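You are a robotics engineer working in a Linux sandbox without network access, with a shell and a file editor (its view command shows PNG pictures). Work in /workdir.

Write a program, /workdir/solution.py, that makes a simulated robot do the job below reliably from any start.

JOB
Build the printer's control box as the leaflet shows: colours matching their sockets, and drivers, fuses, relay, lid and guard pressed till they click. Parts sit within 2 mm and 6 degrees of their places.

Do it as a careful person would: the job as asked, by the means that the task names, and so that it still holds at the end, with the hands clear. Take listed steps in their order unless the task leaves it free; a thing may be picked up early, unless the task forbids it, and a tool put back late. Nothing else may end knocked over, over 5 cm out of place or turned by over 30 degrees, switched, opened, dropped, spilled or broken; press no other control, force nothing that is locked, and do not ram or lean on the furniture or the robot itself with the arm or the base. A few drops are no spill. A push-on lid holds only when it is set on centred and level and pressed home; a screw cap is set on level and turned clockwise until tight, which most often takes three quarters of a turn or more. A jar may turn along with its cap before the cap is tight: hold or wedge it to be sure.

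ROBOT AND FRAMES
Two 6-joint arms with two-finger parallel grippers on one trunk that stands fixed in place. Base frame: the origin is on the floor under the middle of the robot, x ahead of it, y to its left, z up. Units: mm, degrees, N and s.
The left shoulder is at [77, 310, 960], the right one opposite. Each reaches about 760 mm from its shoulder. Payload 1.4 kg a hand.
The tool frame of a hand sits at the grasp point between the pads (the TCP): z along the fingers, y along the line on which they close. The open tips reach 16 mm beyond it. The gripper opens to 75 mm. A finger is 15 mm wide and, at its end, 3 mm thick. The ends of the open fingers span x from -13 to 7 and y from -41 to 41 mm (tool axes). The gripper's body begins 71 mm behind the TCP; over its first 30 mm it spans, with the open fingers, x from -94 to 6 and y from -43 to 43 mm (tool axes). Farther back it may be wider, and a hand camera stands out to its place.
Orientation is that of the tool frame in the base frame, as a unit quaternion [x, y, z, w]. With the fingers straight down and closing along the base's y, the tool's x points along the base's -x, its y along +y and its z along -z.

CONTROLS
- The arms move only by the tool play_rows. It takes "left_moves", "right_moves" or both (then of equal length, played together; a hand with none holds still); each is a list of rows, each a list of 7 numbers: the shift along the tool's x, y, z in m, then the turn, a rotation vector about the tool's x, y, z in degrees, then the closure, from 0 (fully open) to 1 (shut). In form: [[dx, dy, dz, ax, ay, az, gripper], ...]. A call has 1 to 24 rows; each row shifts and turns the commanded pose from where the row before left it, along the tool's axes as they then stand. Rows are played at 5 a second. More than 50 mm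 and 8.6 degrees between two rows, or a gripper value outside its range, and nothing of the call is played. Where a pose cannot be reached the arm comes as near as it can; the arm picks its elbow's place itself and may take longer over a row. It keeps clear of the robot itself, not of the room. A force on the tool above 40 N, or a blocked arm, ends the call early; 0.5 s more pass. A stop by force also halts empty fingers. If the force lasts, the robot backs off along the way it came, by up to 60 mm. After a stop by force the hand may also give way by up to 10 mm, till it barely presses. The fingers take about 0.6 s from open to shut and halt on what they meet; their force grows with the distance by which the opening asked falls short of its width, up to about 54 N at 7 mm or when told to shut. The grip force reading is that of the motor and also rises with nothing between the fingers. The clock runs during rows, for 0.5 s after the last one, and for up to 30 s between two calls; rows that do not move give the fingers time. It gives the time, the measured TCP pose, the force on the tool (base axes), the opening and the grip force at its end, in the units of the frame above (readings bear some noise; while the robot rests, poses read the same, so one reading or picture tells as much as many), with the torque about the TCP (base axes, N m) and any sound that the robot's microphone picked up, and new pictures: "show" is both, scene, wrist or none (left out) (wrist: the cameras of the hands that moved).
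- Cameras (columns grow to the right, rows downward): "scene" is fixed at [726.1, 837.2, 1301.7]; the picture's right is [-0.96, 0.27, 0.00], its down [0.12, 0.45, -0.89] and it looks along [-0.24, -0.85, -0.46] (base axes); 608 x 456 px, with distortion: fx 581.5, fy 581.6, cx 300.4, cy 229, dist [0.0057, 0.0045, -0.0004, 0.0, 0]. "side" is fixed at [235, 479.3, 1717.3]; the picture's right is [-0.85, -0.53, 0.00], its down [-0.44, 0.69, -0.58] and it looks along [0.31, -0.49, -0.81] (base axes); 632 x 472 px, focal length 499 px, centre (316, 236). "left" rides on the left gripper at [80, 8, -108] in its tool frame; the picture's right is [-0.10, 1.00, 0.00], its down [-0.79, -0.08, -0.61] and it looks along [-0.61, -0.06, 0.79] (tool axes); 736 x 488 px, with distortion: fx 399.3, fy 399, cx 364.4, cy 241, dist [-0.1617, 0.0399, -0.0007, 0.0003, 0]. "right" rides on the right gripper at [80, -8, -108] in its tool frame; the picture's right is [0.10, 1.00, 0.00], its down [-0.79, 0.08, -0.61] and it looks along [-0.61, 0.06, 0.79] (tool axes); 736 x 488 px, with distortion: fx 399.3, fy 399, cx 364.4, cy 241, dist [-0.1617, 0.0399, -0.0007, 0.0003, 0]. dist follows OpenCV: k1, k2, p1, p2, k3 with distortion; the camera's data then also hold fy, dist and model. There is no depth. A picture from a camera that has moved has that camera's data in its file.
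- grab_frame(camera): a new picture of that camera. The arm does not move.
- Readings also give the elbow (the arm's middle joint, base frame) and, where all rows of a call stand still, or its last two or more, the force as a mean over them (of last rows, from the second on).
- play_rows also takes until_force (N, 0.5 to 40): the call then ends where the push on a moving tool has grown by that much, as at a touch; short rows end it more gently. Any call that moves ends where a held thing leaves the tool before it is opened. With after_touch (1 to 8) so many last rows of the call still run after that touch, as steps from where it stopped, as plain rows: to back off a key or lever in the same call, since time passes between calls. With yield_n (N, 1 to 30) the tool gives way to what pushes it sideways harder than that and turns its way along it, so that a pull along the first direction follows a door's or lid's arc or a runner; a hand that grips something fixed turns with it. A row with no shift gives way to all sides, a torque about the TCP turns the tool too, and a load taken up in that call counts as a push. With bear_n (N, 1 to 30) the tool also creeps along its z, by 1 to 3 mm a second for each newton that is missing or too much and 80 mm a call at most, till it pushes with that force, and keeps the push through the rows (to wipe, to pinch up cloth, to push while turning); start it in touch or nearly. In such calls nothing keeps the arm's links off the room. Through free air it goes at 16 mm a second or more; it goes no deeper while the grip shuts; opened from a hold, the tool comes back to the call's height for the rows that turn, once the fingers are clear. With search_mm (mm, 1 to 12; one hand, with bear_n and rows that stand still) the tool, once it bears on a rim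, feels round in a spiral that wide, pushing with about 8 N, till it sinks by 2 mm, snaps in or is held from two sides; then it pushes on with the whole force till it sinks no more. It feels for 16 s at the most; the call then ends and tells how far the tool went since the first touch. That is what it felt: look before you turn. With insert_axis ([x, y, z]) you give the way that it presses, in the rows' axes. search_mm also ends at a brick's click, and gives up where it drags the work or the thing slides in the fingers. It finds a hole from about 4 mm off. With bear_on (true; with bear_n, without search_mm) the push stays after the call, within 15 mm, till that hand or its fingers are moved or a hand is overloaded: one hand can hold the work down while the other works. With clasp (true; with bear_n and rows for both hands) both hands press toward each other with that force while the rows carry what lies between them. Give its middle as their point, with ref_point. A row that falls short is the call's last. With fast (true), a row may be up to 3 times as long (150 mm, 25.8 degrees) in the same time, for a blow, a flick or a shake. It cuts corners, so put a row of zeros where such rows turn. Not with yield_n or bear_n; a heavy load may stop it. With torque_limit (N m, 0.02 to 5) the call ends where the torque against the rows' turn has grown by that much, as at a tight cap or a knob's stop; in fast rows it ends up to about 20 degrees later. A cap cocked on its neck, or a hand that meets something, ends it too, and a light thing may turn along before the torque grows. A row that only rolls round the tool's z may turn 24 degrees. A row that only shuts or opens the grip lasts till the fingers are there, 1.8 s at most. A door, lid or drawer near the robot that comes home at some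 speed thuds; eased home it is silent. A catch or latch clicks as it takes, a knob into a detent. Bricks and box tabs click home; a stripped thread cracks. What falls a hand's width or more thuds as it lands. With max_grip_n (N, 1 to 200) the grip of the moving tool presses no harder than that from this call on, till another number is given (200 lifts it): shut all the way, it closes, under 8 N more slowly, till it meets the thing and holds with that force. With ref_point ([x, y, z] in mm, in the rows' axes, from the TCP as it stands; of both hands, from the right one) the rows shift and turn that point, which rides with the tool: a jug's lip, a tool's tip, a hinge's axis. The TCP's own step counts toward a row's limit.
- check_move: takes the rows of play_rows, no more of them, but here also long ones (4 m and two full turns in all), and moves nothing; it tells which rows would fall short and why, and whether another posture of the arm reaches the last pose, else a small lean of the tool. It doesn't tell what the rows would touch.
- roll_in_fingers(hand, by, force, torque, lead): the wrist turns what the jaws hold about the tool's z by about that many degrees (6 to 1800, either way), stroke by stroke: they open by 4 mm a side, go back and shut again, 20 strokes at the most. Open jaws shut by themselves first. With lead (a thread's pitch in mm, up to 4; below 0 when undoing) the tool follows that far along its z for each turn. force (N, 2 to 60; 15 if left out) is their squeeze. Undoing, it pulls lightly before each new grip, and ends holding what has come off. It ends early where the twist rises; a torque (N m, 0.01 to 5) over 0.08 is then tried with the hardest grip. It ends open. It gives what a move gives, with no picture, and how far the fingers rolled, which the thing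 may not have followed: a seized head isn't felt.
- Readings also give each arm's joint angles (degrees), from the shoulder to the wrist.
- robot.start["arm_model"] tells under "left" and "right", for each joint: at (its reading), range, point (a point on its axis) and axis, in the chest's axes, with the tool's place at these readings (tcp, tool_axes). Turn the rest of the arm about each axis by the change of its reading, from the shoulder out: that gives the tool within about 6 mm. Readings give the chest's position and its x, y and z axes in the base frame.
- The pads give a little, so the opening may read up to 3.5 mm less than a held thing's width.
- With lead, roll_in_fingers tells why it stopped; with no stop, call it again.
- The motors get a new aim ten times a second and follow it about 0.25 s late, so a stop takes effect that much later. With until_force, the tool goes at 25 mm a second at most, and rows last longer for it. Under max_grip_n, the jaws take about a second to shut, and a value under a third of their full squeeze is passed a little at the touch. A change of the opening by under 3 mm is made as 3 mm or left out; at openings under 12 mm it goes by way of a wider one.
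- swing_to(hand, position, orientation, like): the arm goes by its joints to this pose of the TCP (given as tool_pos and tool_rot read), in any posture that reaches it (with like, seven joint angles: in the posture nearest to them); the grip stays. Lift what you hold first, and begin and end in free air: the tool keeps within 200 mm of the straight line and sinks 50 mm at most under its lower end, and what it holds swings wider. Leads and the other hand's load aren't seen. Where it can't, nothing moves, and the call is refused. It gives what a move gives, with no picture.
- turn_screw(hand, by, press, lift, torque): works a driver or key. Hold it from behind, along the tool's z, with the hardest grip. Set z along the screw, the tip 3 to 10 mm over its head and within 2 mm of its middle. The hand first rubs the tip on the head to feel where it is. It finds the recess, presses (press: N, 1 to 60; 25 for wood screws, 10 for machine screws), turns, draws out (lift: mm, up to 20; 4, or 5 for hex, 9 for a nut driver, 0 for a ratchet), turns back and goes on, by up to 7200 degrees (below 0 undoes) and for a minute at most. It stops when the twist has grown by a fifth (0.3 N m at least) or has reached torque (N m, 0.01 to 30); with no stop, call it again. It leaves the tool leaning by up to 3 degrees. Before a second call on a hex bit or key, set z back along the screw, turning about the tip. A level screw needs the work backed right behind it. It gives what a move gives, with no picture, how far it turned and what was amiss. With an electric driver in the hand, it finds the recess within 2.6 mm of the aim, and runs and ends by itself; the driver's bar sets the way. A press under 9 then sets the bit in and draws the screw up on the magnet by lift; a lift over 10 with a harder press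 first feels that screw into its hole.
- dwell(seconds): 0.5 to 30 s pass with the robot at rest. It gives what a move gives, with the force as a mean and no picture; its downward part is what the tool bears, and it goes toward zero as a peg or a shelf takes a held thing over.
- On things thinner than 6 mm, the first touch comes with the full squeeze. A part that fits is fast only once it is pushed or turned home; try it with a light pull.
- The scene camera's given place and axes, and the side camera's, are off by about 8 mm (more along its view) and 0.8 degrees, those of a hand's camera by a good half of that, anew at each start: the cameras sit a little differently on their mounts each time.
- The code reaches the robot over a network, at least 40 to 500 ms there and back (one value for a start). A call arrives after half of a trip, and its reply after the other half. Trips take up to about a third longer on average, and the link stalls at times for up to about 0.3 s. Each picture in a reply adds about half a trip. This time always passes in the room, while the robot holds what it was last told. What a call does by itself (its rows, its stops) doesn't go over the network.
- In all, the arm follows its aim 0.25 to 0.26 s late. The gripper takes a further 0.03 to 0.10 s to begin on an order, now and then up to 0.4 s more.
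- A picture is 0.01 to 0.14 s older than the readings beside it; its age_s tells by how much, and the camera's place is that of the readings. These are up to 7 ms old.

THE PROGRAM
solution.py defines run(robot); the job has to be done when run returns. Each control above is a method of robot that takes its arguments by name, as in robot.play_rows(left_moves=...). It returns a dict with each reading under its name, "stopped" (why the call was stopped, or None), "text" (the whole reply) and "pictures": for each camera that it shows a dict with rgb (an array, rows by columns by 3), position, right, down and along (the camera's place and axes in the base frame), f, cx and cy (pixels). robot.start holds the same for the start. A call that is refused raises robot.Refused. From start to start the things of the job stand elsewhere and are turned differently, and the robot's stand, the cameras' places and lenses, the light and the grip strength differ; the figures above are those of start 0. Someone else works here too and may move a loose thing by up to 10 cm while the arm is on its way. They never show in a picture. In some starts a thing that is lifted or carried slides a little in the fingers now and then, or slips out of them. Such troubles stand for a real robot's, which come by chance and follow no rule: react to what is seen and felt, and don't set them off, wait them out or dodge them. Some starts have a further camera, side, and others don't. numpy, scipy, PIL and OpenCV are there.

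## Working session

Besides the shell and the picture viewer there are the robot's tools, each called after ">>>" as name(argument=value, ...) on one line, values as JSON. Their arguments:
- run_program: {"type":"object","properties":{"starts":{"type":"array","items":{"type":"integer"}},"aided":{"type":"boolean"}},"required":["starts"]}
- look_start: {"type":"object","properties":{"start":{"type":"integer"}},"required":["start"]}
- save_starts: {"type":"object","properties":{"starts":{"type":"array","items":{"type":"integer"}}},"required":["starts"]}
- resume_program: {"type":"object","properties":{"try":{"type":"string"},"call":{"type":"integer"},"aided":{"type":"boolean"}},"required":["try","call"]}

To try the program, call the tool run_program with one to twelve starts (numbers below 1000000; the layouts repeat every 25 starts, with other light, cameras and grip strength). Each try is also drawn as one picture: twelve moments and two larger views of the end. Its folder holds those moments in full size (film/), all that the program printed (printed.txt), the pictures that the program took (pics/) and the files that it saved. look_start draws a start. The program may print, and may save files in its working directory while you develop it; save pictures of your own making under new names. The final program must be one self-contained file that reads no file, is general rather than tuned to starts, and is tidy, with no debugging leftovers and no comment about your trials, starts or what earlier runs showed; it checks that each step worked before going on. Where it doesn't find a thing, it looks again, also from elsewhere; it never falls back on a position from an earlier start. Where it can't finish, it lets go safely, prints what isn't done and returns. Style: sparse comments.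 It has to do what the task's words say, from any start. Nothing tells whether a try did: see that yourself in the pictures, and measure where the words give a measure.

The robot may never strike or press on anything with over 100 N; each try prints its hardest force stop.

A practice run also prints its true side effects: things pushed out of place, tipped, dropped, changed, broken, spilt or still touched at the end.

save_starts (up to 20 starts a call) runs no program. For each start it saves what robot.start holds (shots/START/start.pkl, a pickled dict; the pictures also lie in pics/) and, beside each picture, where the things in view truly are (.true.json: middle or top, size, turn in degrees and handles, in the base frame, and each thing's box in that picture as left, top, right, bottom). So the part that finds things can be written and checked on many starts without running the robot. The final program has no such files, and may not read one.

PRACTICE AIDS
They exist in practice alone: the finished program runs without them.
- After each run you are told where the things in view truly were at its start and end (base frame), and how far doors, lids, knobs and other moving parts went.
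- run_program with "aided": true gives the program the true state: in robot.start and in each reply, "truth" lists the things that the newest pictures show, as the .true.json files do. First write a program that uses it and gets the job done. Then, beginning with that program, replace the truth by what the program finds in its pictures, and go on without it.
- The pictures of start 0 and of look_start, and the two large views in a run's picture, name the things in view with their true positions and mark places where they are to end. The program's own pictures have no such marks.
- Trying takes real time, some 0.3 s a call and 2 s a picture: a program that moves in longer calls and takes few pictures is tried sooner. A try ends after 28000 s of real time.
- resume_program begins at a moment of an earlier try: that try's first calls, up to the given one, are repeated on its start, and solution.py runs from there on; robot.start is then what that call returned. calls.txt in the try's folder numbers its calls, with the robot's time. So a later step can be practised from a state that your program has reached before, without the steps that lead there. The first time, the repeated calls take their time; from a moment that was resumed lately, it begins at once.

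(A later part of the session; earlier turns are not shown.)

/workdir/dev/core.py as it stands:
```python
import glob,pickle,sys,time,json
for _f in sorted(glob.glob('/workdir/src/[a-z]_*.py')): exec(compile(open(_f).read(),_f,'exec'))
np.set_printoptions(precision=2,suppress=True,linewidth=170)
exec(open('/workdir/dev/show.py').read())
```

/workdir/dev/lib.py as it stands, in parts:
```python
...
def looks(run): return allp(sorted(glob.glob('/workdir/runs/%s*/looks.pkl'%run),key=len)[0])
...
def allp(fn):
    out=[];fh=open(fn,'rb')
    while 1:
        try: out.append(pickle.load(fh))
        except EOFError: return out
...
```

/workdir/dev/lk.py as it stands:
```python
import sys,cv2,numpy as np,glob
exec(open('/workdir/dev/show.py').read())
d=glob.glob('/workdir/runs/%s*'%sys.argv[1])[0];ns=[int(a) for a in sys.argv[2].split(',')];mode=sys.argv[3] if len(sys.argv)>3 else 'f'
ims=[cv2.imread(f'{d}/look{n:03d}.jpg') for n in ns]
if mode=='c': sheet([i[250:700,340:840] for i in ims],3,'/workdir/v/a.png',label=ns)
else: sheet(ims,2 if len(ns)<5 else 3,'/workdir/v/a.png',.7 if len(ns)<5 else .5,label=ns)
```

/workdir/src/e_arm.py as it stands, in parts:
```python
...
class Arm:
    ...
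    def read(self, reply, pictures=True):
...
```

```bash
cd /workdir && cat src/e_arm.py && sed -n 262,318p src/g_job.py
```

```text
# ---------------------------------------------------------------- moving a soft arm

class Trouble(Exception):
    pass


class Arm:
    """q holds the joint angles as read and cmd as commanded; goals are true poses of the tool."""
    STIFFNESS = np.radians([80, 80, 80, 14, 10, 10])

    def __init__(self, robot, name):
        self.robot, self.name, self.kin = robot, name, Kinematics(robot.start, name)
        self.world = self.slot = self.seen_at = self.last = None
        self.lash, self.closure, self.q, self.clicked = 0., 0., self.kin.q0, False
        self.drag = np.zeros((2, 6))
        self.shapes = {}
        self.read(robot.start, False)
        self.view = View(robot.start['pictures'][name])
        self.mount = inv(self.kin.tool(self.q)) @ self.view.given
        self.cmd = self.q

    def shape(self):
        opening = round(self.width * 2) / 2
        if opening not in self.shapes:
            self.shapes[opening] = hand_model(opening)
        return self.shapes[opening]

    def read(self, reply, pictures=True):
        picture = reply.get('pictures', {}).get(self.name) if pictures else None
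        self.view = View(picture) if picture else None
        key = self.name + '_'
        if self.view:
            T = self.view.given @ inv(self.mount)
        else:
            T = pose(reply[key + 'tool_pos'], Rotation.from_quat(reply[key + 'tool_rot']).as_matrix())
        q = self.kin.joints(T)
        self.lash, self.q = np.clip(self.lash + (q[0] - self.q[0]) / .2, -1, 1), q
        self.width = reply[key + 'grip_width']
        self.force = np.array(reply.get(key + 'mean force', reply[key + 'ft_force']), float)
        self.clicked |= any(line.startswith('heard') and ('snap' in line or 'click' in line)
                            for line in reply['text'].split('\n'))

    def sync(self, q=None):
        """Make the commanded pose known again by giving it outright."""
        q = self.q if q is None else q
        T = self.kin.tool(q)
        reply = self.robot.swing_to(hand=self.name, position=T[:3, 3].tolist(), like=np.insert(q, 2, 0).tolist(),
                                    orientation=Rotation.from_matrix(T[:3, :3]).as_quat().tolist())
        self.cmd = q
        self.read(reply)

    def play(self, commands, still=0, show=False, closure=None, **options):
        """Command these joint angles, one set a row."""
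        self.closure = self.closure if closure is None else closure
        path = [self.cmd]
        for q in commands:
            step = inv(self.kin.tool(path[-1])) @ self.kin.tool(q)
            count = int(max(np.linalg.norm(step[:3, 3]) / 45, angle(step) / 7.8)) + 1
            path += list(np.linspace(path[-1], q, count + 1)[1:])
        path = np.array(path + [path[-1]] * still)
        T = self.kin.tool(path)
        steps = untwist(inv(T[:-1]) @ T[1:]) * np.repeat([.001, 180 / np.pi], 3)
        rows = np.c_[np.where(np.abs(steps) < 1e-9, 0, steps), np.full(len(steps), self.closure)].tolist()
        for i in range(0, len(rows), 24):
            last = dict(show='wrist') if show and i + 24 >= len(rows) else {}
            reply = self.robot.play_rows(**{self.name + '_moves': rows[i:i + 24]}, **options, **last)
            self.read(reply)
            if reply['stopped'] or 'out of reach' in reply['text']:
                self.sync()
                raise Trouble('the %s arm was stopped: %s' % (self.name, reply['stopped'] or 'out of reach'))
        self.cmd = path[-1]

    def look(self, *things, also=()):
        """Track these things in a fresh picture; those in also only serve as landmarks."""
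        if self.view is None:
            self.play([], 1, show=True)
        self.last, self.view = self.view, None
        self.world.age(self)
        for thing in also:
            self.world.track(self, self.last, thing, False)
        return [self.world.track(self, self.last, thing) for thing in things]

    def tool(self):
        return self.world.where(self)

    def solve(self, T, straightest=1):
        """The joint readings at which the tool is truly at T."""
        true = q = self.kin.joints(T, straightest)
        for _ in range(2):
            q = true - self.world.error(self, q)
        return q

    def friction(self, q, way):
        """How far the command has to lead each joint to keep it moving that way."""
        w = xf(self.kin.tool(q), self.kin.wrist) - self.kin.base
        band = np.array([.4, .55 - .2 * way[1] + .0026 * np.hypot(w[0], w[1]), .95, .9, .9, .9])
        return way * (band + np.where(way > 0, *self.drag))

    def follow(self, qs, show=False, still=3, closure=None, **options):
        """Lead the joints along these readings against their friction, then let them rest."""
        qs = np.array([self.q, *qs])
        ahead = np.arange(len(qs) - 1)
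        commands = []
        for i in ahead:
            rest = qs[min(i + 5, len(qs) - 1)] - qs[max(min(i, len(qs) - 6), 0)]
            commands.append(qs[i + 1] + self.friction(qs[i + 1], np.sign(rest) * (np.abs(rest) > .12)))
        self.play(commands + [commands[-1]] * still + [qs[-1]], 1, show, closure, **options)

    def line(self, A, B):
        """Readings along a straight line, as far as the arm reaches."""
        return self.solve(between(A, B, np.linspace(0, 1, 16)), 12)

    def glide(self, qs, speed=28, **options):
        """Pass through these readings at about speed mm a row, easing in and out."""
        qs = np.vstack([self.q, np.clip(qs, *self.kin.limits.T + [[3], [-3]])])
        T = self.kin.tool(qs)
        steps = untwist(inv(T[:-1]) @ T[1:]).reshape(-1, 2, 3)
        ends = np.cumsum([0, *(np.linalg.norm(steps, axis=2) * [1, 260]).max(1) + 1e-6])
        left, marks = 0., []
        while left < ends[-1] - .2 or not marks:
            marks.insert(0, ends[-1] - left)
            left += min(speed, 1 + .9 * left, 6 + .5 * (ends[-1] - left))
        self.follow(np.array([np.interp(marks, ends, q) for q in qs.T]).T, **options)

    def move(self, goal, **options):
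        self.glide(self.line(self.tool(), goal), **options)

    def rise(self, height, **options):
        self.move(raised(self.tool(), height), speed=8, **options)

    def nudge(self, dq, show=False):
        """Pulse the joints on by dq and learn their friction from how far they got."""
        q, way = self.q, np.sign(dq)
        rows = 2 if np.abs(dq).max() < .6 else 4
        self.play([q + dq + self.friction(q, way)] * rows + [q + dq], 1, show)
        short = np.clip((dq - (self.q - q)) * way, -.4, .4)
        stuck = np.abs(self.q - q) < .03
        for side, moved in enumerate((way > 0, way < 0)):
            self.drag[side] += moved * np.where(stuck, np.maximum(.6 * short, .1), .5 * short)
        self.drag = np.clip(self.drag, -.6, .8)

    def creep(self, goal, point, mm, degrees, rise=0., tries=14):
        """Bring a point of the tool within mm (x, y, height) of its place at goal, or rise mm above it.

        With a rise, it aims so that lowering the shoulder alone sets the point on its place, and it ends
        if the point gets there by itself. x and y are along and across the fingers' plane.
        """
        self.drag *= .6
        if self.kin.slack(self.solve(goal)) < -4:
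            raise Trouble('a pose is out of reach')
        for attempt in range(tries + 1):
            T = self.tool()
            level = np.c_[np.cross(goal[:3, 1], UP), goal[:3, 1], UP].T
            A = np.kron(np.eye(2), level @ T[:3, :3]) @ adjoint(pose(-point))
            J = A @ self.kin.jacobian(self.q + self.world.error(self, self.q))
            miss = np.r_[level @ (xf(goal, point) - xf(T, point)), level @ rotvec(goal[:3, :3] @ T[:3, :3].T)]
            W = np.eye(6)
            if rise:
                if miss[2] > -.3 * rise:
                    return False
                W[:2, 2] = -J[:2, 1] / J[2, 1]
            miss = W @ miss + rise * np.eye(6)[2]
            scale = 1 / np.r_[mm, np.radians(degrees)] / (1 + max(0, attempt - 6) * .12)
            J, miss = scale[:, None] * (W @ J), scale * miss
            if np.abs(miss).max() < 1 or attempt == tries:
                return np.abs(miss).max() < 1
            best, caution = (np.inf, None), .004 if attempt < 6 else .02
            for chosen in itertools.product((0, 1), repeat=6):
                K = J * chosen
                noise = (K * K).sum(0)
                dq = np.linalg.solve(K.T @ K + np.diag(caution * noise + .01), K.T @ miss)
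                cost = ((miss - K @ dq) ** 2).sum() + noise @ (.06 ** 2 + caution * dq ** 2)
                if any(chosen) and cost < best[0]:
                    best = cost, dq
            self.nudge(best[1] * min(1, 2.5 / np.abs(best[1]).max()))

    def grip(self, opening, force=None, show=False):
        options = {} if force is None else dict(max_grip_n=force)
        self.play([], 5 if force else 3, show, max(0, 1 - opening / 75), **options)

    def sink(self, mm):
        """Lower the hand by the shoulder alone."""
        dq = np.eye(6)[1] * mm / -(self.tool()[2, :3] @ self.kin.jacobian(self.q)[:3, 1])
        self.play([self.q + self.friction(self.q, np.sign(dq)) + dq * share for share in (.3, .6, 1, 1)], 2)

    def touch_down(self):
        """Lower the hand till it, or what it holds, meets something."""
        down = np.r_[-.004 * self.kin.tool(self.cmd)[2, :3], 0, 0, 0, self.closure].tolist()
        for _ in range(5):
            reply = self.robot.play_rows(**{self.name + '_moves': [down] * 15}, until_force=5)
            self.read(reply)
            if reply['stopped'] or 'touch' in reply['text']:
                break
        self.sync()

    def press(self, force, point, way):
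        """Lead the joints so that a point of the tool pushes that way with this force. False if the arm balks."""
        J, way = self.kin.jacobian(self.q), way @ self.tool()[:3, :3]
        turns = np.sign(np.linalg.lstsq(J, np.r_[way, 0, 0, 0], rcond=None)[0]) * [0, 1, 1, 1, 0, 0]
        lead = way @ (adjoint(pose(-point)) @ J)[:3] * force * (180 / np.pi / 1000) / self.STIFFNESS
        goal = self.q + lead + .7 * self.friction(self.q, turns)
        try:
            self.play([(self.cmd + goal) / 2, goal], 3)
        except Trouble:
            return False
        return True

    def relax(self, **options):
        self.play([(self.cmd + self.q) / 2, self.q], 2, **options)

    def awkwardness(self, places):
        """How badly the arms have to stretch or twist to fill the case at these places."""
        turn = np.abs(wrap(np.degrees(np.arctan2(places[:, 1, 0], places[:, 0, 0])) + 100))
        needs = [self.least_tilt(self.left, places, (x, 21, 32), [90]) for x in (-36, 36)]
        needs += [self.least_tilt(self.right, places, (*RELAY_SOCKET, 32), SQUARE) - 2,
                  self.least_tilt(self.right, places, (0, 0, 53), (0, 180))]
        return np.max(needs, 0) + .2 * np.sum(needs, 0) + turn / 10 + np.maximum(turn - 40, 0)

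    def case_places(self):
        """Places for the case on the bare table between the trays, as near the front as it goes."""
        terrain = self.terrain([self.case])
        middles = np.array([self.world.where(tray)[:3, 3] for tray in self.trays])
        rim = outline(self.case.model) * [1.13, 1.16, 0]
        places = []
        for yaw in np.arange(0, 360, 7.5):
            depth = (np.abs(spin(2, yaw)[0, :2]) * self.case.model.half[:2]).sum()
            x, y = np.meshgrid(middles[:, 0].mean() - 105 + depth + np.arange(0, 130, 10),
                               np.arange(*np.sort(middles[:, 1]) + [200, -200], 6))
            T = pose(np.stack([x, y, 0 * x + TABLE], -1), spin(2, yaw))
            free = terrain.under(xf(T, rim)).max(-1) < TABLE + 1
            places += [row[ok][0] for row, ok in zip(T, free) if ok.any()]
        return np.reshape(places, (-1, 4, 4))

    def rests(self, part):
        """Places to set a part down and their costs: on its feet if possible, else ready to be stood up."""
        terrain, small = self.terrain([part]), part.model.half.max() < 15
        grid = np.mgrid[-130:131:20, -65:66:13, 4:5].reshape(3, -1).T
        spots = np.vstack([xf(self.world.where(tray), grid) for tray in self.trays])
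        radius = 29 if small else np.linalg.norm(part.model.half[:2]) + 4
        around = np.c_[np.vstack([disc(0, 0, r, 24) for r in np.linspace(0, radius, 6)]), np.zeros(144)]
        spots = spots[terrain.under(spots[:, None] + around).max(1) < TRAY + 1.5]
        for holder in self.holders:
            spots = spots[np.linalg.norm(spots - holder, axis=1) > radius + 16]
        feet = part.model.feet.max(0)
        steady = .65 * np.degrees(np.arctan2(feet[[1, 0]], part.model.centre[2])) * small
        stands = feet[:2].min() > 1
        turns = [(spin(axis, lean), abs(lean) * 2.5 + 500 * (not stands)) for axis in (0, 1) for lean in range(-24, 25, 3)
                 if abs(lean) <= steady[axis]]
        turns += [(spin(axis, side + lean), 200 + abs(lean))
                  for axis in (0, 1) for side in (90, -90) for lean in range(-30, 31, 10) if small]
        R = (spin(2, np.arange(0, 360, 15))[:, None] @ [R for R, _ in turns]).reshape(-1, 3, 3)
        cost = np.tile([cost for _, cost in turns], 24)
        origins = -R @ part.model.centre - np.outer(((part.model.corners - part.model.centre) @ R[:, 2].T).min(0), UP)
        places, costs = [np.empty((0, 4, 4))], [[]]
        for arm, reach in itertools.product(self.arms, (320, 420)):
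            out, chosen = (spots - arm.kin.base)[:, :2], []
            far = np.linalg.norm(out, axis=1)
            for k in np.argsort(np.abs(far - reach) + np.abs(out[:, 1]) / 5):
                if len(chosen) < 4 and all(np.linalg.norm(spots[k] - spots[j]) > 40 for j in chosen):
                    chosen.append(k)
                    askew = np.abs(R[:, :2, 2] @ unit(out[k]) + (1 if stands else -.35))
                    places.append(pose(spots[k] + origins, R))
                    costs.append(cost + np.where(cost < 200, 0, 100 * askew + abs(far[k] - 420) / 4))
        places, costs = np.concatenate(places), np.concatenate(costs)
        if not stands:
            T, parent, part.parent = part.T, part.parent, None
```

```bash
cd /workdir && rm -f v/a.png && python dev/lk.py 037_start0 99,100,120,121 && grep -h " took .*fuse" runs/0{28,29,30,37}_*/log.txt | awk '{print $5}' | sort | uniq -c; sed -n 1,117p src/c_parts.py
```

```text
     14 5.2
     17 5.3
      7 5.4
     22 5.5
      1 5.6
      1 6.6
# ---------------------------------------------------------------- the parts, z up from their lowest point

PEGS = ((-49.5, -35.5), (49.5, -35.5), (-49.5, 35.5), (49.5, 4))
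PINS = tuple(itertools.product((-16, 16), repeat=2))
DRIVER_SOCKETS = ((-36, 21), (-12, 21), (12, 21), (36, 21))
FUSE_SOCKETS = {'red fuse': (-38, -20), 'yellow fuse': (-20, -20)}
RELAY_SOCKET = (32, -20)
SOCKET_TOP = 9.1


def board_model():
    def strip(x, y, length, colour):
        return [prism(rect(x, y, 4.65, length), 1.6, SOCKET_TOP, colour, .5 if colour == BLACK else 1),
                mark(rect(x, y, 1.5, length - 3.1), SOCKET_TOP, DARK)]

    solids = [prism(rect(0, 0, 109.55, 81.6, 2), 0, 1.6, GREEN), prism(rect(2, -9, 20, 12.9), 1.6, 21.3, DARK, .5),
              prism(rect(2, -28, 12, 12), 1.6, 2.9, BLACK), prism(rect(50.8, -20, 6.7, 12), 1.6, 6.4, STEEL)]
    solids += [prism(disc(-50, y, 2.9), 1.6, 8.6, STEEL, .3) for y in (6, -4)]
    for x, y in PEGS:
        solids += [mark(disc(x, y, 3.95), 1.6, GOLD), mark(disc(x, y, 2.3), 1.6, DARK, 2)]
    for x, y in DRIVER_SOCKETS:
        solids += strip(x - 6.35, y, 22, RED) + strip(x + 6.35, y, 22, BLACK)
    for (x, y), colour in zip(FUSE_SOCKETS.values(), (RED, YELLOW)):
        solids += strip(x, y, 18.5, colour)
    for dx in (-5, 5):
        solids += strip(RELAY_SOCKET[0] + dx, RELAY_SOCKET[1], 16.5, BLUE)
    return Model(solids, 2)


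def case_model():
    solids, outer = [prism(rect(0, 0, 123.6, 95.7, .6), 2.7, 6.5, BLUE)], rect(0, 0, 123.8, 95.9, 3)
    for s in (1, -1):
        solids += [prism(s * outer[:6], 6.5, 22, BLUE), prism(rect(s * 60.4, 0, 3, 89.9), 6.5, 22, BLUE)]
    for x, y in PEGS:
        solids += [prism(disc(x, y, 3.9), 6.5, 11.2, BLUE), peg(x, y, 1.85, 11.2, 18.3, BLUE)]
    return Model(solids, 2)


def driver_model():
    solids = [prism(rect(0, 0, 15.2, 20.3), 8.6, 10.4, WHITE), mark(rect(-6.75, 0, 1.7, 19), 10.4, RED),
              prism(rect(0, 0, 11.95, 12.85), 10.4, 12.4, BLUE)]
    for x, colour in ((-6.35, RED), (6.35, BLACK)):
        solids += [prism(rect(x, 0, 2.5, 20.3), 6.15, 8.6, colour), prism(rect(x, 0, .1, 18.4), 0, 6.15, GREY, 0)]
    return Model(solids + [prism(rect(x, 0, 1.15, 12.85), 12.4, 22.1, BLUE) for x in (-5.4, -1.8, 1.8, 5.4)], 1.2)


def fuse_model(colour, bare=False):
    """A fuse with its blades bare, or hidden in its holder."""
    body = [prism(rect(0, 0, 6.3, 18.75), 16.9, 19.5, colour), prism(rect(0, 0, 4.25, 18.75), 6.65, 16.9, colour)]
    if bare:
        return Model(body + [prism(rect(0, y, .6, 5.2), 0, 6.65, STEEL) for y in (-5, 5)], 1.2)
    return Model(body + [prism(rect(0, 0, .6, 14), 0, 6.65, BLACK, 0)], 1.2)


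def relay_model():
    blades = [prism(rect(x, y, .8, 4), 0, 6.5, GREY) for x in (-5.1, 5.1) for y in (-4.1, 4.1)]
    return Model([prism(rect(0, 0, 15.15, 19), 6.5, 22.5, BLUE)] + blades, 1.2)


def lid_model():
    return Model([prism(rect(0, 0, 124, 96, 2.5), 5, 29, ORANGE), prism(rect(0, 0, 52, 52, 3.5), 29, 38.9, ORANGE),
                  prism(rect(0, 0, 117, 89), 0, 5, ORANGE, 0), mark(disc(0, 0, 18, 24), 38.9, RUST)]
                 + [peg(x, y, 1.4, 38.9, 55.5, STEEL) for x, y in PINS], 2)


def fan_model():
    return Model([prism(rect(0, 0, 40, 40, 2.6), .3, 10, BLACK), mark(disc(0, 0, 18.7, 24), 10, DARK, 1, .5),
                  mark(disc(0, 0, 7.6, 24), 10, (130, 130, 130), 2)]
                 + [mark(disc(x, y, 1.8, 10), 10, DARK) for x, y in PINS], 1.6)


def guard_model():
    rings = ((18, SHADE), (12.5, WHITE), (10.5, SHADE), (5, WHITE))
    return Model([prism(rect(0, 0, 40, 40, 2.6), .3, 8.7, WHITE), mark(rect(0, 0, 38, 2), 8.7, WHITE, 5),
                  mark(rect(0, 0, 2, 38), 8.7, WHITE, 6)]
                 + [mark(disc(0, 0, r, 24), 8.7, colour, k + 1) for k, (r, colour) in enumerate(rings)]
                 + [mark(disc(x, y, 1.75, 10), 8.7, SHADE) for x, y in PINS], 1.6)


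def tray_model():
    rims = [rect(0, s * 97.5, 330, 5) for s in (1, -1)] + [rect(s * 162.5, 0, 5, 190) for s in (1, -1)]
    model = Model([prism(rect(0, 0, 329, 199), 0, 4, SLATE, 0)] + [prism(rim, 0, 9, SLATE) for rim in rims], 4, True)
    model.weight *= (np.abs(model.P[:, :2]) > [164.9, 99.9]).any(1) & (np.abs(model.P[:, :2]) < [155, 90]).any(1)
    return model


def finger_solids(side, opening, pad):
    """One finger in the tool's frame, grown by pad."""
    def section(z, front, back, thick):
        return [(front + pad, -pad, z), (front + pad, thick + pad, z), (back - pad, -pad, z), (back - pad, 2.8 + pad, z)]

    tip, kink = section(16 + pad, 5, -4.9, 2.8), section(-10.2, 4.5, -32.7, 7.9)
    root = section(-45, 4.5, -88, 22.4) + section(-32, 4.5, -60, 17) + (section(-64, 4.5, -88, 24) if pad else [])
    return [((np.array(P) + [0, opening / 2, 0]) * [1, side, 1], BLACK, 0 if pad else 1) for P in (tip + kink, kink + root)]


def finger_outline(opening):
    model = Model(finger_solids(1, opening, 0) + finger_solids(-1, opening, 0), outline_only=True)
    model.weight *= (model.P[:, 2] > -4) | (model.P[:, 2] > -40) & (model.P[:, 0] > 3)
    return model


def hand_model(opening):
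    return Model(finger_solids(1, opening, .7) + finger_solids(-1, opening, .7)
                 + [prism(rect(-43, 0, 102, opening + 70), -130, -57, BLACK, 0)])


def hand_points():
    """Points on the lower side of a hand, and the way that each goes as it opens."""
    edge = np.array([(4.5, 24, -45), (4.5, 8, -10), (5, 2.8, 16), (-5, 2.8, 16), (-32.7, 2.8, -10.2), (-60, 6, -27),
                     (-88, 24, -33)])
    edge = np.vstack([np.linspace(a, b, n) for a, b, n in zip(edge, edge[1:], (6, 8, 4, 12, 7, 5))])
    finger = np.vstack([edge, edge * [1, 0, 1]])
    body = np.mgrid[-94:8:7j, -55:55:7j, -57:-57:1j].reshape(3, -1).T
    camera = np.mgrid[-17:17:3j, -26:26:5j, -17:17:2j].reshape(3, -1).T @ spin(1, 37.6) + [80, 0, -108]
    sides = np.repeat([.5, -.5, 0], [len(finger), len(finger), len(body) + len(camera)])
    return np.vstack([finger, finger * [1, -1, 1], body, camera]), np.outer(sides, [0, 1, 0])
```

View /workdir/v/a.png

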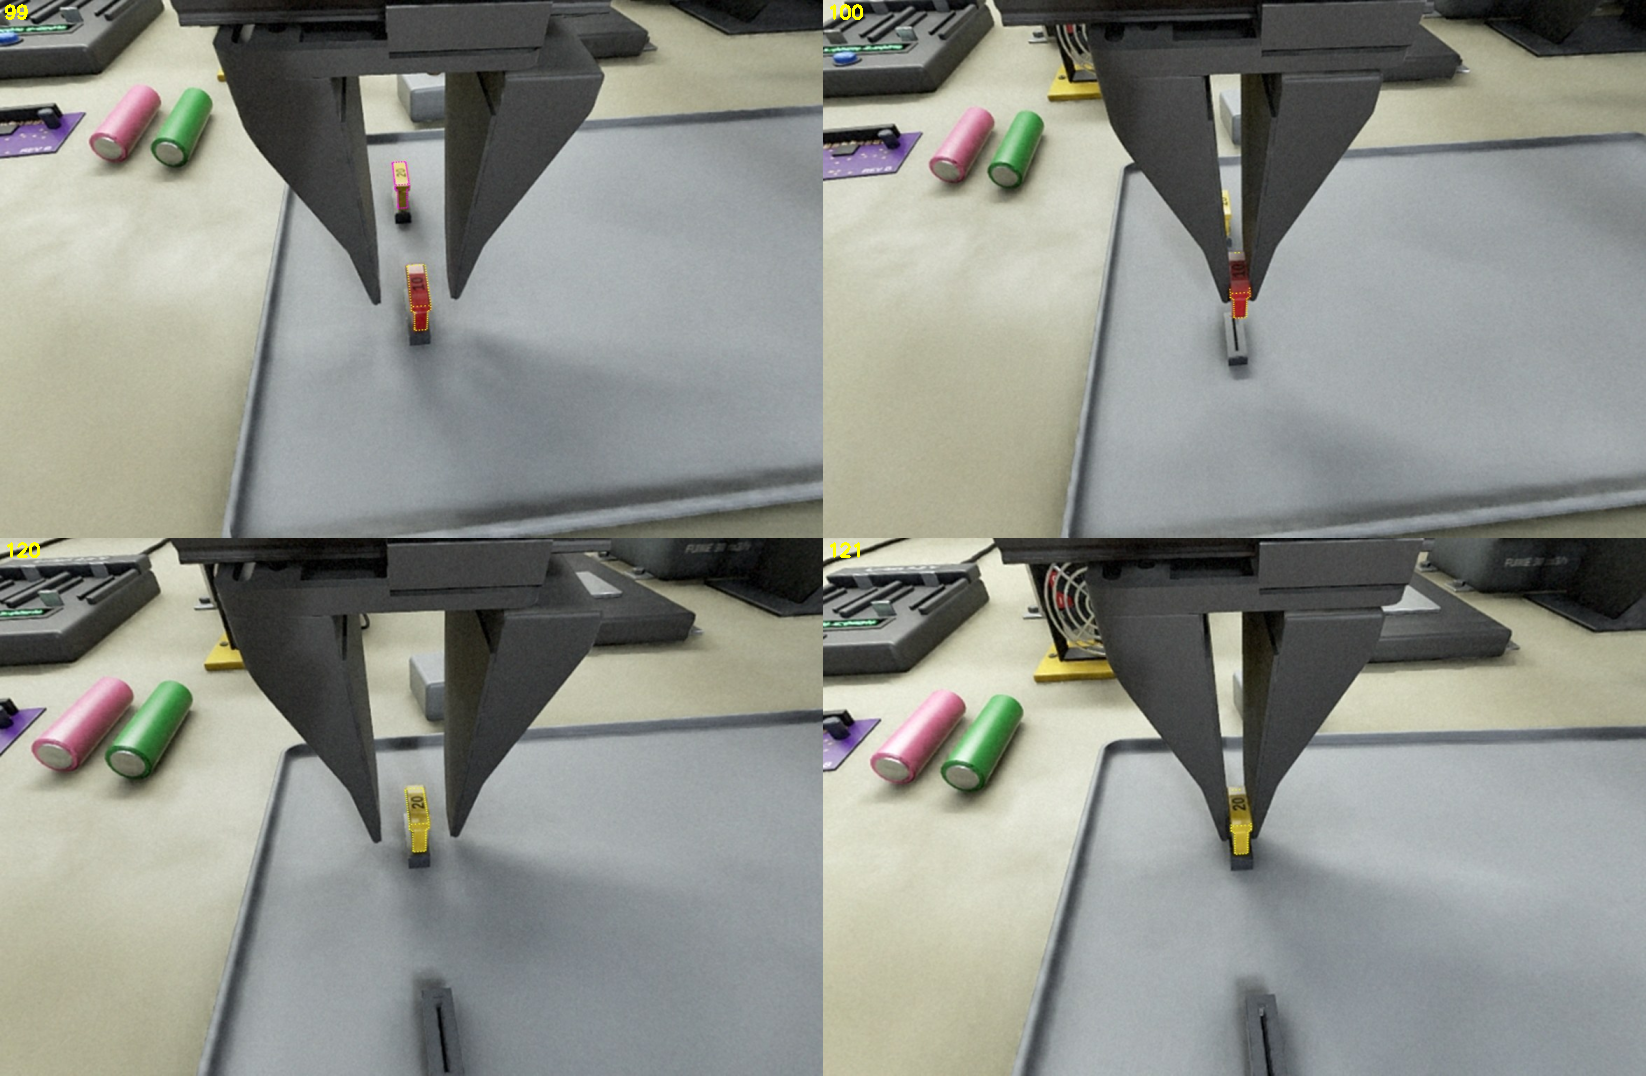

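```bash
cd /workdir && grep -n "PINCH =" src/*.py; cat dev/lib.py | head -40; grep -h -B12 " took .*fuse" runs/0{30,37}_*/log.txt | grep "PLAN.*fuse\|took" | cut -c8-120; rm -f v/a.png; python dev/lk.py 037_start0 104,105,106,108,113,116 c
```

```text
src/d_world.py:4:PINCH = np.array([-1., 0, 12])  # the spot between the pads that holds a part
exec(open('/workdir/dev/core.py').read())
def looks(run): return allp(sorted(glob.glob('/workdir/runs/%s*/looks.pkl'%run),key=len)[0])
def err(A,B): return untwist(inv(A)@B)*[1,1,1,57.3,57.3,57.3]
class Fake: pass
def allp(fn):
    out=[];fh=open(fn,'rb')
    while 1:
        try: out.append(pickle.load(fh))
        except EOFError: return out
def job_at(run,n,L=None):
    L=L or looks(run);s=int(run.split('start')[1])%25
    r=Fake();r.start=pickle.load(open(f'/workdir/shots/{s}/start.pkl','rb'));j=Job(r);w=j.world;l=L[n]
    w.x=l['x'].copy();a=j.left if l['hand']=='left' else j.right;o=j.right if a is j.left else j.left
    o.q=o.solve(hold((270,np.sign(o.kin.base[1])*400,950),0,0));a.q=l['q'];a.width=l['width'];a.seen_at=a.q
    a.lash=min((-1,0,1),key=lambda k:(setattr(a,'lash',k),np.abs(w.where(a)-l['tool']).max())[1])
    a.mount=inv(l['tool'])@l['cam']@inv(twist(w.x[a.slot[25:]]))
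    byname={t.name:t for t in w.things};byname.update(left=j.left,right=j.right)
    for nm,(T,p) in l['things'].items():
        t=byname[nm];t.parent=byname.get(p);t.T=T if p is None else inv(l['cam'] if p in('left','right') else l['things'][p][0])@T
    if 'P' in l: w.P=l['P'].astype(float)
    return j,a,View(l['pic'])
PLAN red fuse left w 6.3 tilt 6 6 [ -7.  28. 119.  28.  91.   3.] [43. 39. 96. 41. 95. 46.] to [332.  17. 763.] y
 took red fuse 5.5 [ 0.13 -0.76  0.3   0.24 -0.01 -0.1 ]
PLAN yellow fuse left w 6.3 tilt 6 6 [-7. 39. 99. 37. 92.  3.] [45. 42. 91. 43. 95. 48.] to [332.  -1. 763.] yaw 
 took yellow fuse 5.5 [-0.05 -0.26  0.02  0.33  0.11  0.07]
PLAN red fuse left w 6.3 tilt 5 6 [-16.  34. 107.  30.  90. -15.] [38. 39. 94. 37. 92. 13.] to [376.  69. 762.] y
 took red fuse 5.2 [ 0.06  0.84 -0.31 -0.4   0.12 -0.06]
PLAN yellow fuse left w 6.3 tilt 6 6 [-14.  45.  86.  39.  91. -13.] [40. 40. 93. 38. 92. 15.] to [369.  53. 763.
 took yellow fuse 5.5 [ 0.21 -0.07 -0.   -0.08 -0.04 -0.17]
PLAN red fuse left w 6.3 tilt 6 6 [  2.  36. 103.  35.  93.  -3.] [44. 52. 71. 53. 96. 42.] to [370. -27. 763.] y
 took red fuse 5.2 [ 0.12 -0.94  0.27 -0.85 -0.01 -0.09]
PLAN yellow fuse left w 6.3 tilt 6 6 [ 3. 48. 81. 45. 93. -3.] [45. 56. 65. 56. 96. 43.] to [370. -45. 763.] yaw 
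 took yellow fuse 5.2 [ 0.15  0.01  0.1  -0.94  0.07 -0.08]
PLAN red fuse left w 6.3 tilt 5 5 [-10.  50.  78.  46.  90.  -4.] [30. 51. 75. 49. 92. 32.] to [432.  63. 763.] y
 took red fuse 5.2 [-0.14 -0.19  0.24 -0.02  0.12  0.11]
PLAN yellow fuse left w 6.3 tilt 9 8 [-10.  63.  54.  54.  90.  -3.] [33. 50. 76. 46. 94. 35.] to [432.  44. 764.
 took yellow fuse 5.2 [-0.02 -0.37  0.84 -0.1   0.02 -0.  ]
PLAN red fuse left w 6.3 tilt 6 6 [-2. 48. 82. 39. 92. -5.] [38. 57. 60. 51. 95. 34.] to [441.  13. 763.] yaw 90 
 took red fuse 5.5 [ 0.02 -0.28  0.06  0.4  -0.03 -0.03]
PLAN yellow fuse left w 6.3 tilt 12 12 [-1. 60. 59. 43. 92. -5.] [41. 54. 66. 44. 99. 36.] to [442.  -5. 765.] ya
 took yellow fuse 6.6 [-0.29 -0.51  0.91  0.26 -0.16  0.19]
PLAN red fuse left w 6.3 tilt 5 5 [ -4.  35. 105.  33.  90.  -5.] [41. 46. 84. 45. 93. 38.] to [365.  13. 764.] y
 took red fuse 5.4 [ 0.23 -0.66 -0.15 -0.37  0.01 -0.16]
PLAN yellow fuse left w 6.3 tilt 5 5 [-3. 47. 84. 42. 91. -5.] [43. 48. 79. 47. 93. 40.] to [365.  -5. 764.] yaw 
 took yellow fuse 5.4 [ 0.22 -0.54  0.19  0.12 -0.07 -0.15]
PLAN red fuse left w 6.3 tilt 6 6 [-18.  45.  89.  41.  89. -20.] [33. 41. 92. 42. 93. 35.] to [381.  71. 763.] y
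 took red fuse 5.3 [-0.07  0.16 -0.32 -0.38  0.09  0.06]
PLAN yellow fuse left w 6.3 tilt 5 6 [-15.  58.  63.  53.  90. -17.] [35. 43. 88. 43. 94. 37.] to [381.  52. 763.
 took yellow fuse 5.5 [ 0.18 -0.39 -0.41 -0.33 -0.05 -0.15]
PLAN red fuse left w 6.3 tilt 5 5 [-14.  33. 109.  31.  90. -17.] [42. 40. 93. 41. 93. 38.] to [338.  23. 763.] y
 took red fuse 5.4 [-0.03 -0.17 -0.02 -0.45  0.08  0.01]
PLAN yellow fuse left w 6.3 tilt 5 5 [-11.  44.  90.  39.  90. -13.] [44. 42. 89. 42. 94. 40.] to [335.   5. 764.
 took yellow fuse 5.4 [-0.13  0.42  0.17 -0.18  0.15  0.11]
PLAN red fuse left w 6.3 tilt 6 6 [ -7.  37. 103.  33.  91.  -6.] [38. 44. 87. 42. 94. 37.] to [377.  36. 763.] y
 took red fuse 5.3 [-0.11 -0.05  0.11 -0.28  0.19  0.09]
PLAN yellow fuse left w 6.3 tilt 6 6 [-5. 49. 80. 43. 91. -4.] [40. 46. 83. 44. 94. 39.] to [377.  18. 764.] yaw 
 took yellow fuse 5.3 [-0.03 -0.51 -0.11  0.18  0.13 -0.  ]
PLAN red fuse left w 6.3 tilt 6 6 [-25.  44.  90.  40.  88. -22.] [ 25.  34. 105.  36.  92.  29.] to [375. 134. 7
 took red fuse 5.3 [ 0.08  0.35  0.76  0.09 -0.02 -0.05]
PLAN yellow fuse left w 6.3 tilt 6 6 [-21.  56.  66.  52.  89. -19.] [ 27.  35. 103.  37.  92.  32.] to [375. 116
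 took yellow fuse 5.3 [-0.05  0.12 -0.4   0.02  0.06  0.05]
PLAN red fuse left w 6.3 tilt 6 6 [ 1. 40. 95. 33. 90.  2.] [40. 56. 62. 51. 92. 39.] to [422.  -5. 763.] yaw 90 
 took red fuse 5.2 [-0.02  0.67  0.45 -0.12  0.2   0.03]
PLAN yellow fuse left w 6.3 tilt 6 6 [ 1. 55. 68. 45. 90.  2.] [42. 60. 55. 54. 93. 40.] to [421. -24. 763.] yaw 
 took yellow fuse 5.2 [-0.04  0.11 -0.32  0.11  0.17  0.04]
PLAN red fuse left w 6.3 tilt 6 6 [-24.  32. 112.  31.  86. -23.] [ 34.  33. 106.  35.  90.  27.] to [345.  92. 7
 took red fuse 5.5 [ 0.03 -0.64  0.01 -0.24 -0.04 -0.04]
PLAN yellow fuse left w 6.3 tilt 6 6 [-20.  42.  93.  39.  87. -20.] [ 36.  35. 103.  37.  90.  29.] to [343.  75
 took yellow fuse 5.4 [ 0.    0.05 -0.41 -0.23 -0.03  0.  ]
PLAN red fuse left w 6.3 tilt 5 6 [-10.  52.  75.  48.  89.  -8.] [29. 54. 69. 53. 91. 28.] to [448.  63. 763.] y
 took red fuse 5.3 [ 0.09 -0.98  0.6   0.35 -0.01 -0.07]
PLAN yellow fuse left w 6.3 tilt 12 12 [-10.  61.  57.  51.  89.  -7.] [32. 50. 75. 45. 95. 30.] to [448.  45. 76
 took yellow fuse 5.3 [ 0.05 -0.45  0.79 -0.22  0.13 -0.05]
PLAN red fuse left w 6.3 tilt 5 5 [-11.  43.  91.  40.  90.  -9.] [33. 42. 90. 43. 93. 34.] to [387.  69. 763.] y
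 took red fuse 5.5 [-0.1  -0.39  0.63 -0.17  0.08  0.06]
PLAN yellow fuse left w 6.3 tilt 5 5 [-9. 57. 66. 52. 91. -8.] [35. 44. 87. 45. 93. 36.] to [386.  51. 763.] yaw 
 took yellow fuse 5.5 [ 0.07  0.85 -0.19  0.26 -0.06 -0.1 ]
```

View /workdir/v/a.png

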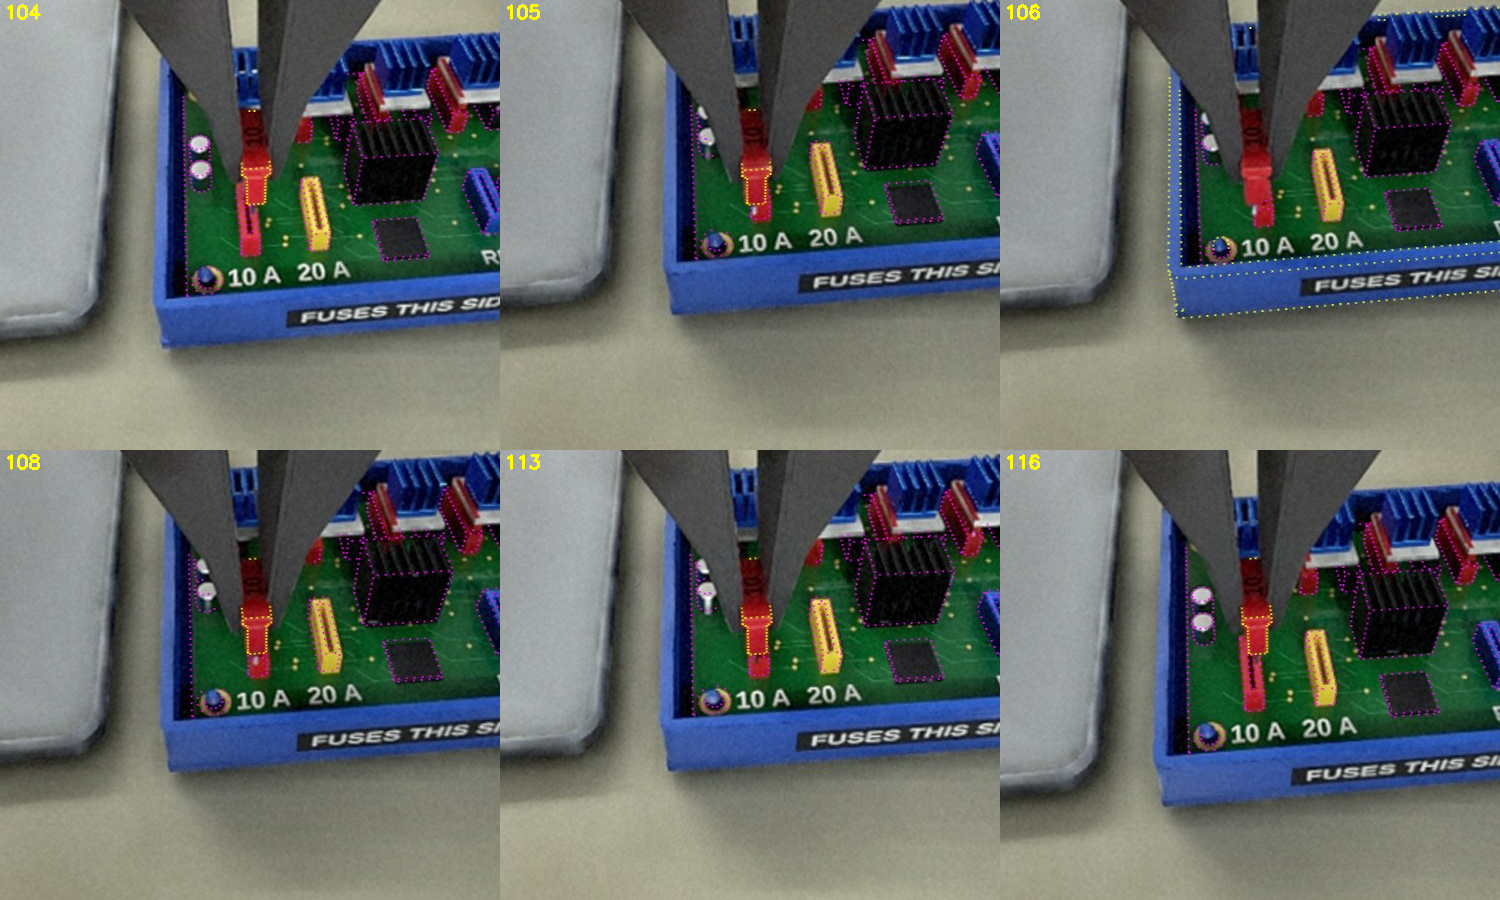

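```bash
cd /workdir && sed -n '386,396p' runs/037_start0/calls.txt | cut -c1-300; ls runs/037_start0/pics | wc -l; python - <<'E'
exec(open('/workdir/dev/lib.py').read())
L=looks('037_start0')
for n in (99,100,119,120,121,122):
    l=L[n];nm='red fuse' if n<110 else 'yellow fuse'
    print(n,l['call'],l['width'],l['q'].round(1),l['tool'][:3,3].round(1),(l['tool'][2,:3]*57.3).round(1),l['things'][nm][0][:3,3].round(1),(l['things'][nm][0][2,:2]*57.3).round(1))
N=allp('/workdir/runs/037_start0/nudges.pkl')
for x in N[-14:]: print(x[6],x[1].round(2),x[2].round(2),x[3].round(2),x[5])
import cv2
a=[cv2.resize(L[n]['pic']['rgb'][180:330,320:470,::-1],None,fx=4,fy=4,interpolation=cv2.INTER_CUBIC) for n in (100,121,122)]
cv2.imwrite('/workdir/v/a.png',np.hstack(a))
E
```

```text
386 913.4 s play_rows
387 914.9 s play_rows
388 916.7 s play_rows
389 919.5 s play_rows
390 925.0 s play_rows
391 926.0 s play_rows
392 932.1 s play_rows
393 937.5 s play_rows
394 939.1 s play_rows
395 939.9 s swing_to
396 945.6 s play_rows
338
99 270 23.8 [-1.6 48.4 80.3 39.6 91.8 -5.8] [494.8 330.8 784.1] [ -6.7   0.7 -56.9] [495.1 330.1 753.2] [ 0.8 -0.2]
100 281 5.5 [-1.8 46.3 79.8 42.3 91.5 -5.6] [492.1 329.9 801.5] [ -6.5   0.3 -56.9] [494.9 330.  774.2] [ 0.3 -0.1]
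119 372 23.3 [-1.6 56.5 58.7 47.9 91.7 -4.8] [558.  331.  811.6] [-12.2   0.8 -56. ] [564.7 330.5 752.2] [ 0.8 -0. ]
120 373 23.3 [-1.6 59.6 60.2 43.9 91.7 -4.8] [558.4 330.9 779.6] [-11.6   0.7 -56.1] [564.6 330.5 752.2] [0.8 0. ]
121 389 6.6 [-1.8 58.5 59.6 45.7 91.3 -4.6] [557.  331.6 790.8] [-11.5   0.3 -56.1] [560.8 331.4 764.6] [0.5 0.7]
122 391 6.6 [ 40.6  52.9  65.1  48.4 100.7  35.9] [437.9   2.3 810.9] [-12.3   1.9 -55.9] [442.    2.8 784.9] [ 2.  -0.1]
1 [-1.56 59.56 60.17 43.9  91.68 -4.81] [ 0.    0.    0.09 -0.72 -0.25  0.21] [-0.08  0.13  0.72 -0.57 -0.03  0.04] [2.9 0.1 0.4]
2 [-1.64 59.69 60.88 43.34 91.65 -4.77] [ 0.    0.   -0.84  0.   -0.43  0.18] [ 0.01 -0.   -1.03  0.03 -0.49  0.18] [ 2.4 -1.1  0.3]
3 [-1.63 59.68 59.85 43.37 91.16 -4.59] [ 0.    0.    0.17  0.    0.   -0.21] [ 0.02 -0.12  1.42 -0.37  0.04 -0.08] [-3.2 -0.3 -0.1]
4 [-1.61 59.56 61.27 42.99 91.2  -4.67] [ 0.    0.   -0.99  0.2   0.   -0.07] [-0.07  0.12 -0.31  0.19 -0.15 -0.16] [ 3.8 -0.1  0.1]
5 [-1.67 59.68 60.96 43.18 91.05 -4.83] [ 0.    0.   -0.92  0.21  0.    0.  ] [ 0.01 -0.26  0.51 -0.49 -0.01  0.  ] [-1.8  0.3  0.6]
6 [-1.66 59.42 61.47 42.69 91.04 -4.83] [ 0.    0.   -0.91  0.25  0.   -0.07] [-0.02  0.25 -0.54  0.42  0.   -0.02] [ 4.5 -0.3  2.6]
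7 [-1.68 59.66 60.93 43.12 91.04 -4.84] [ 0.   -0.25 -0.37 -0.18  0.    0.  ] [ 0.05 -0.   -0.91 -0.27  0.05 -0.09] [ 1.7  0.2 -0.6]
8 [-1.63 59.66 60.03 42.85 91.08 -4.93] [0.   0.   0.   0.53 0.   0.14] [-0.03 -0.27  0.63  0.68 -0.03  0.21] [ 0.5 -0.1 -0.1]
9 [-1.67 59.4  60.66 43.53 91.05 -4.72] [ 0.    0.    0.   -0.71  0.   -0.08] [-0.01  0.21  0.08 -1.1   0.01 -0.37] [ 2.9 -0.5  0. ]
10 [-1.67 59.6  60.73 42.43 91.07 -5.08] [ 0.   -0.27  0.    0.34  0.    0.35] [-0.03 -0.4   0.63  0.02 -0.07  0.22] [ 0.4 -0.6  0.1]
11 [-1.7  59.2  61.36 42.45 90.99 -4.86] [ 0.    0.   -0.36  0.09  0.    0.08] [-0.01  0.18 -0.23  0.28  0.04  0.22] [ 5.  -0.8  0.7]
12 [-1.71 59.38 61.14 42.73 91.04 -4.64] [ 0.    0.   -0.48  0.11  0.    0.  ] [-0.   -0.03  0.05 -0.03 -0.   -0.  ] [ 3.4 -0.1 -0.6]
13 [-1.71 59.35 61.19 42.7  91.04 -4.64] [ 0.    0.   -0.48  0.09  0.    0.  ] [ 0.02  0.13 -0.23  0.32  0.12 -0.11] [ 3.2  0.  -0.7]
14 [-1.69 59.48 60.96 43.02 91.15 -4.75] [ 0.    0.   -0.51  0.    0.    0.43] [ 0.   -0.05 -0.2  -0.2   0.01  0.23] [ 1.9  0.5 -0.1]
```

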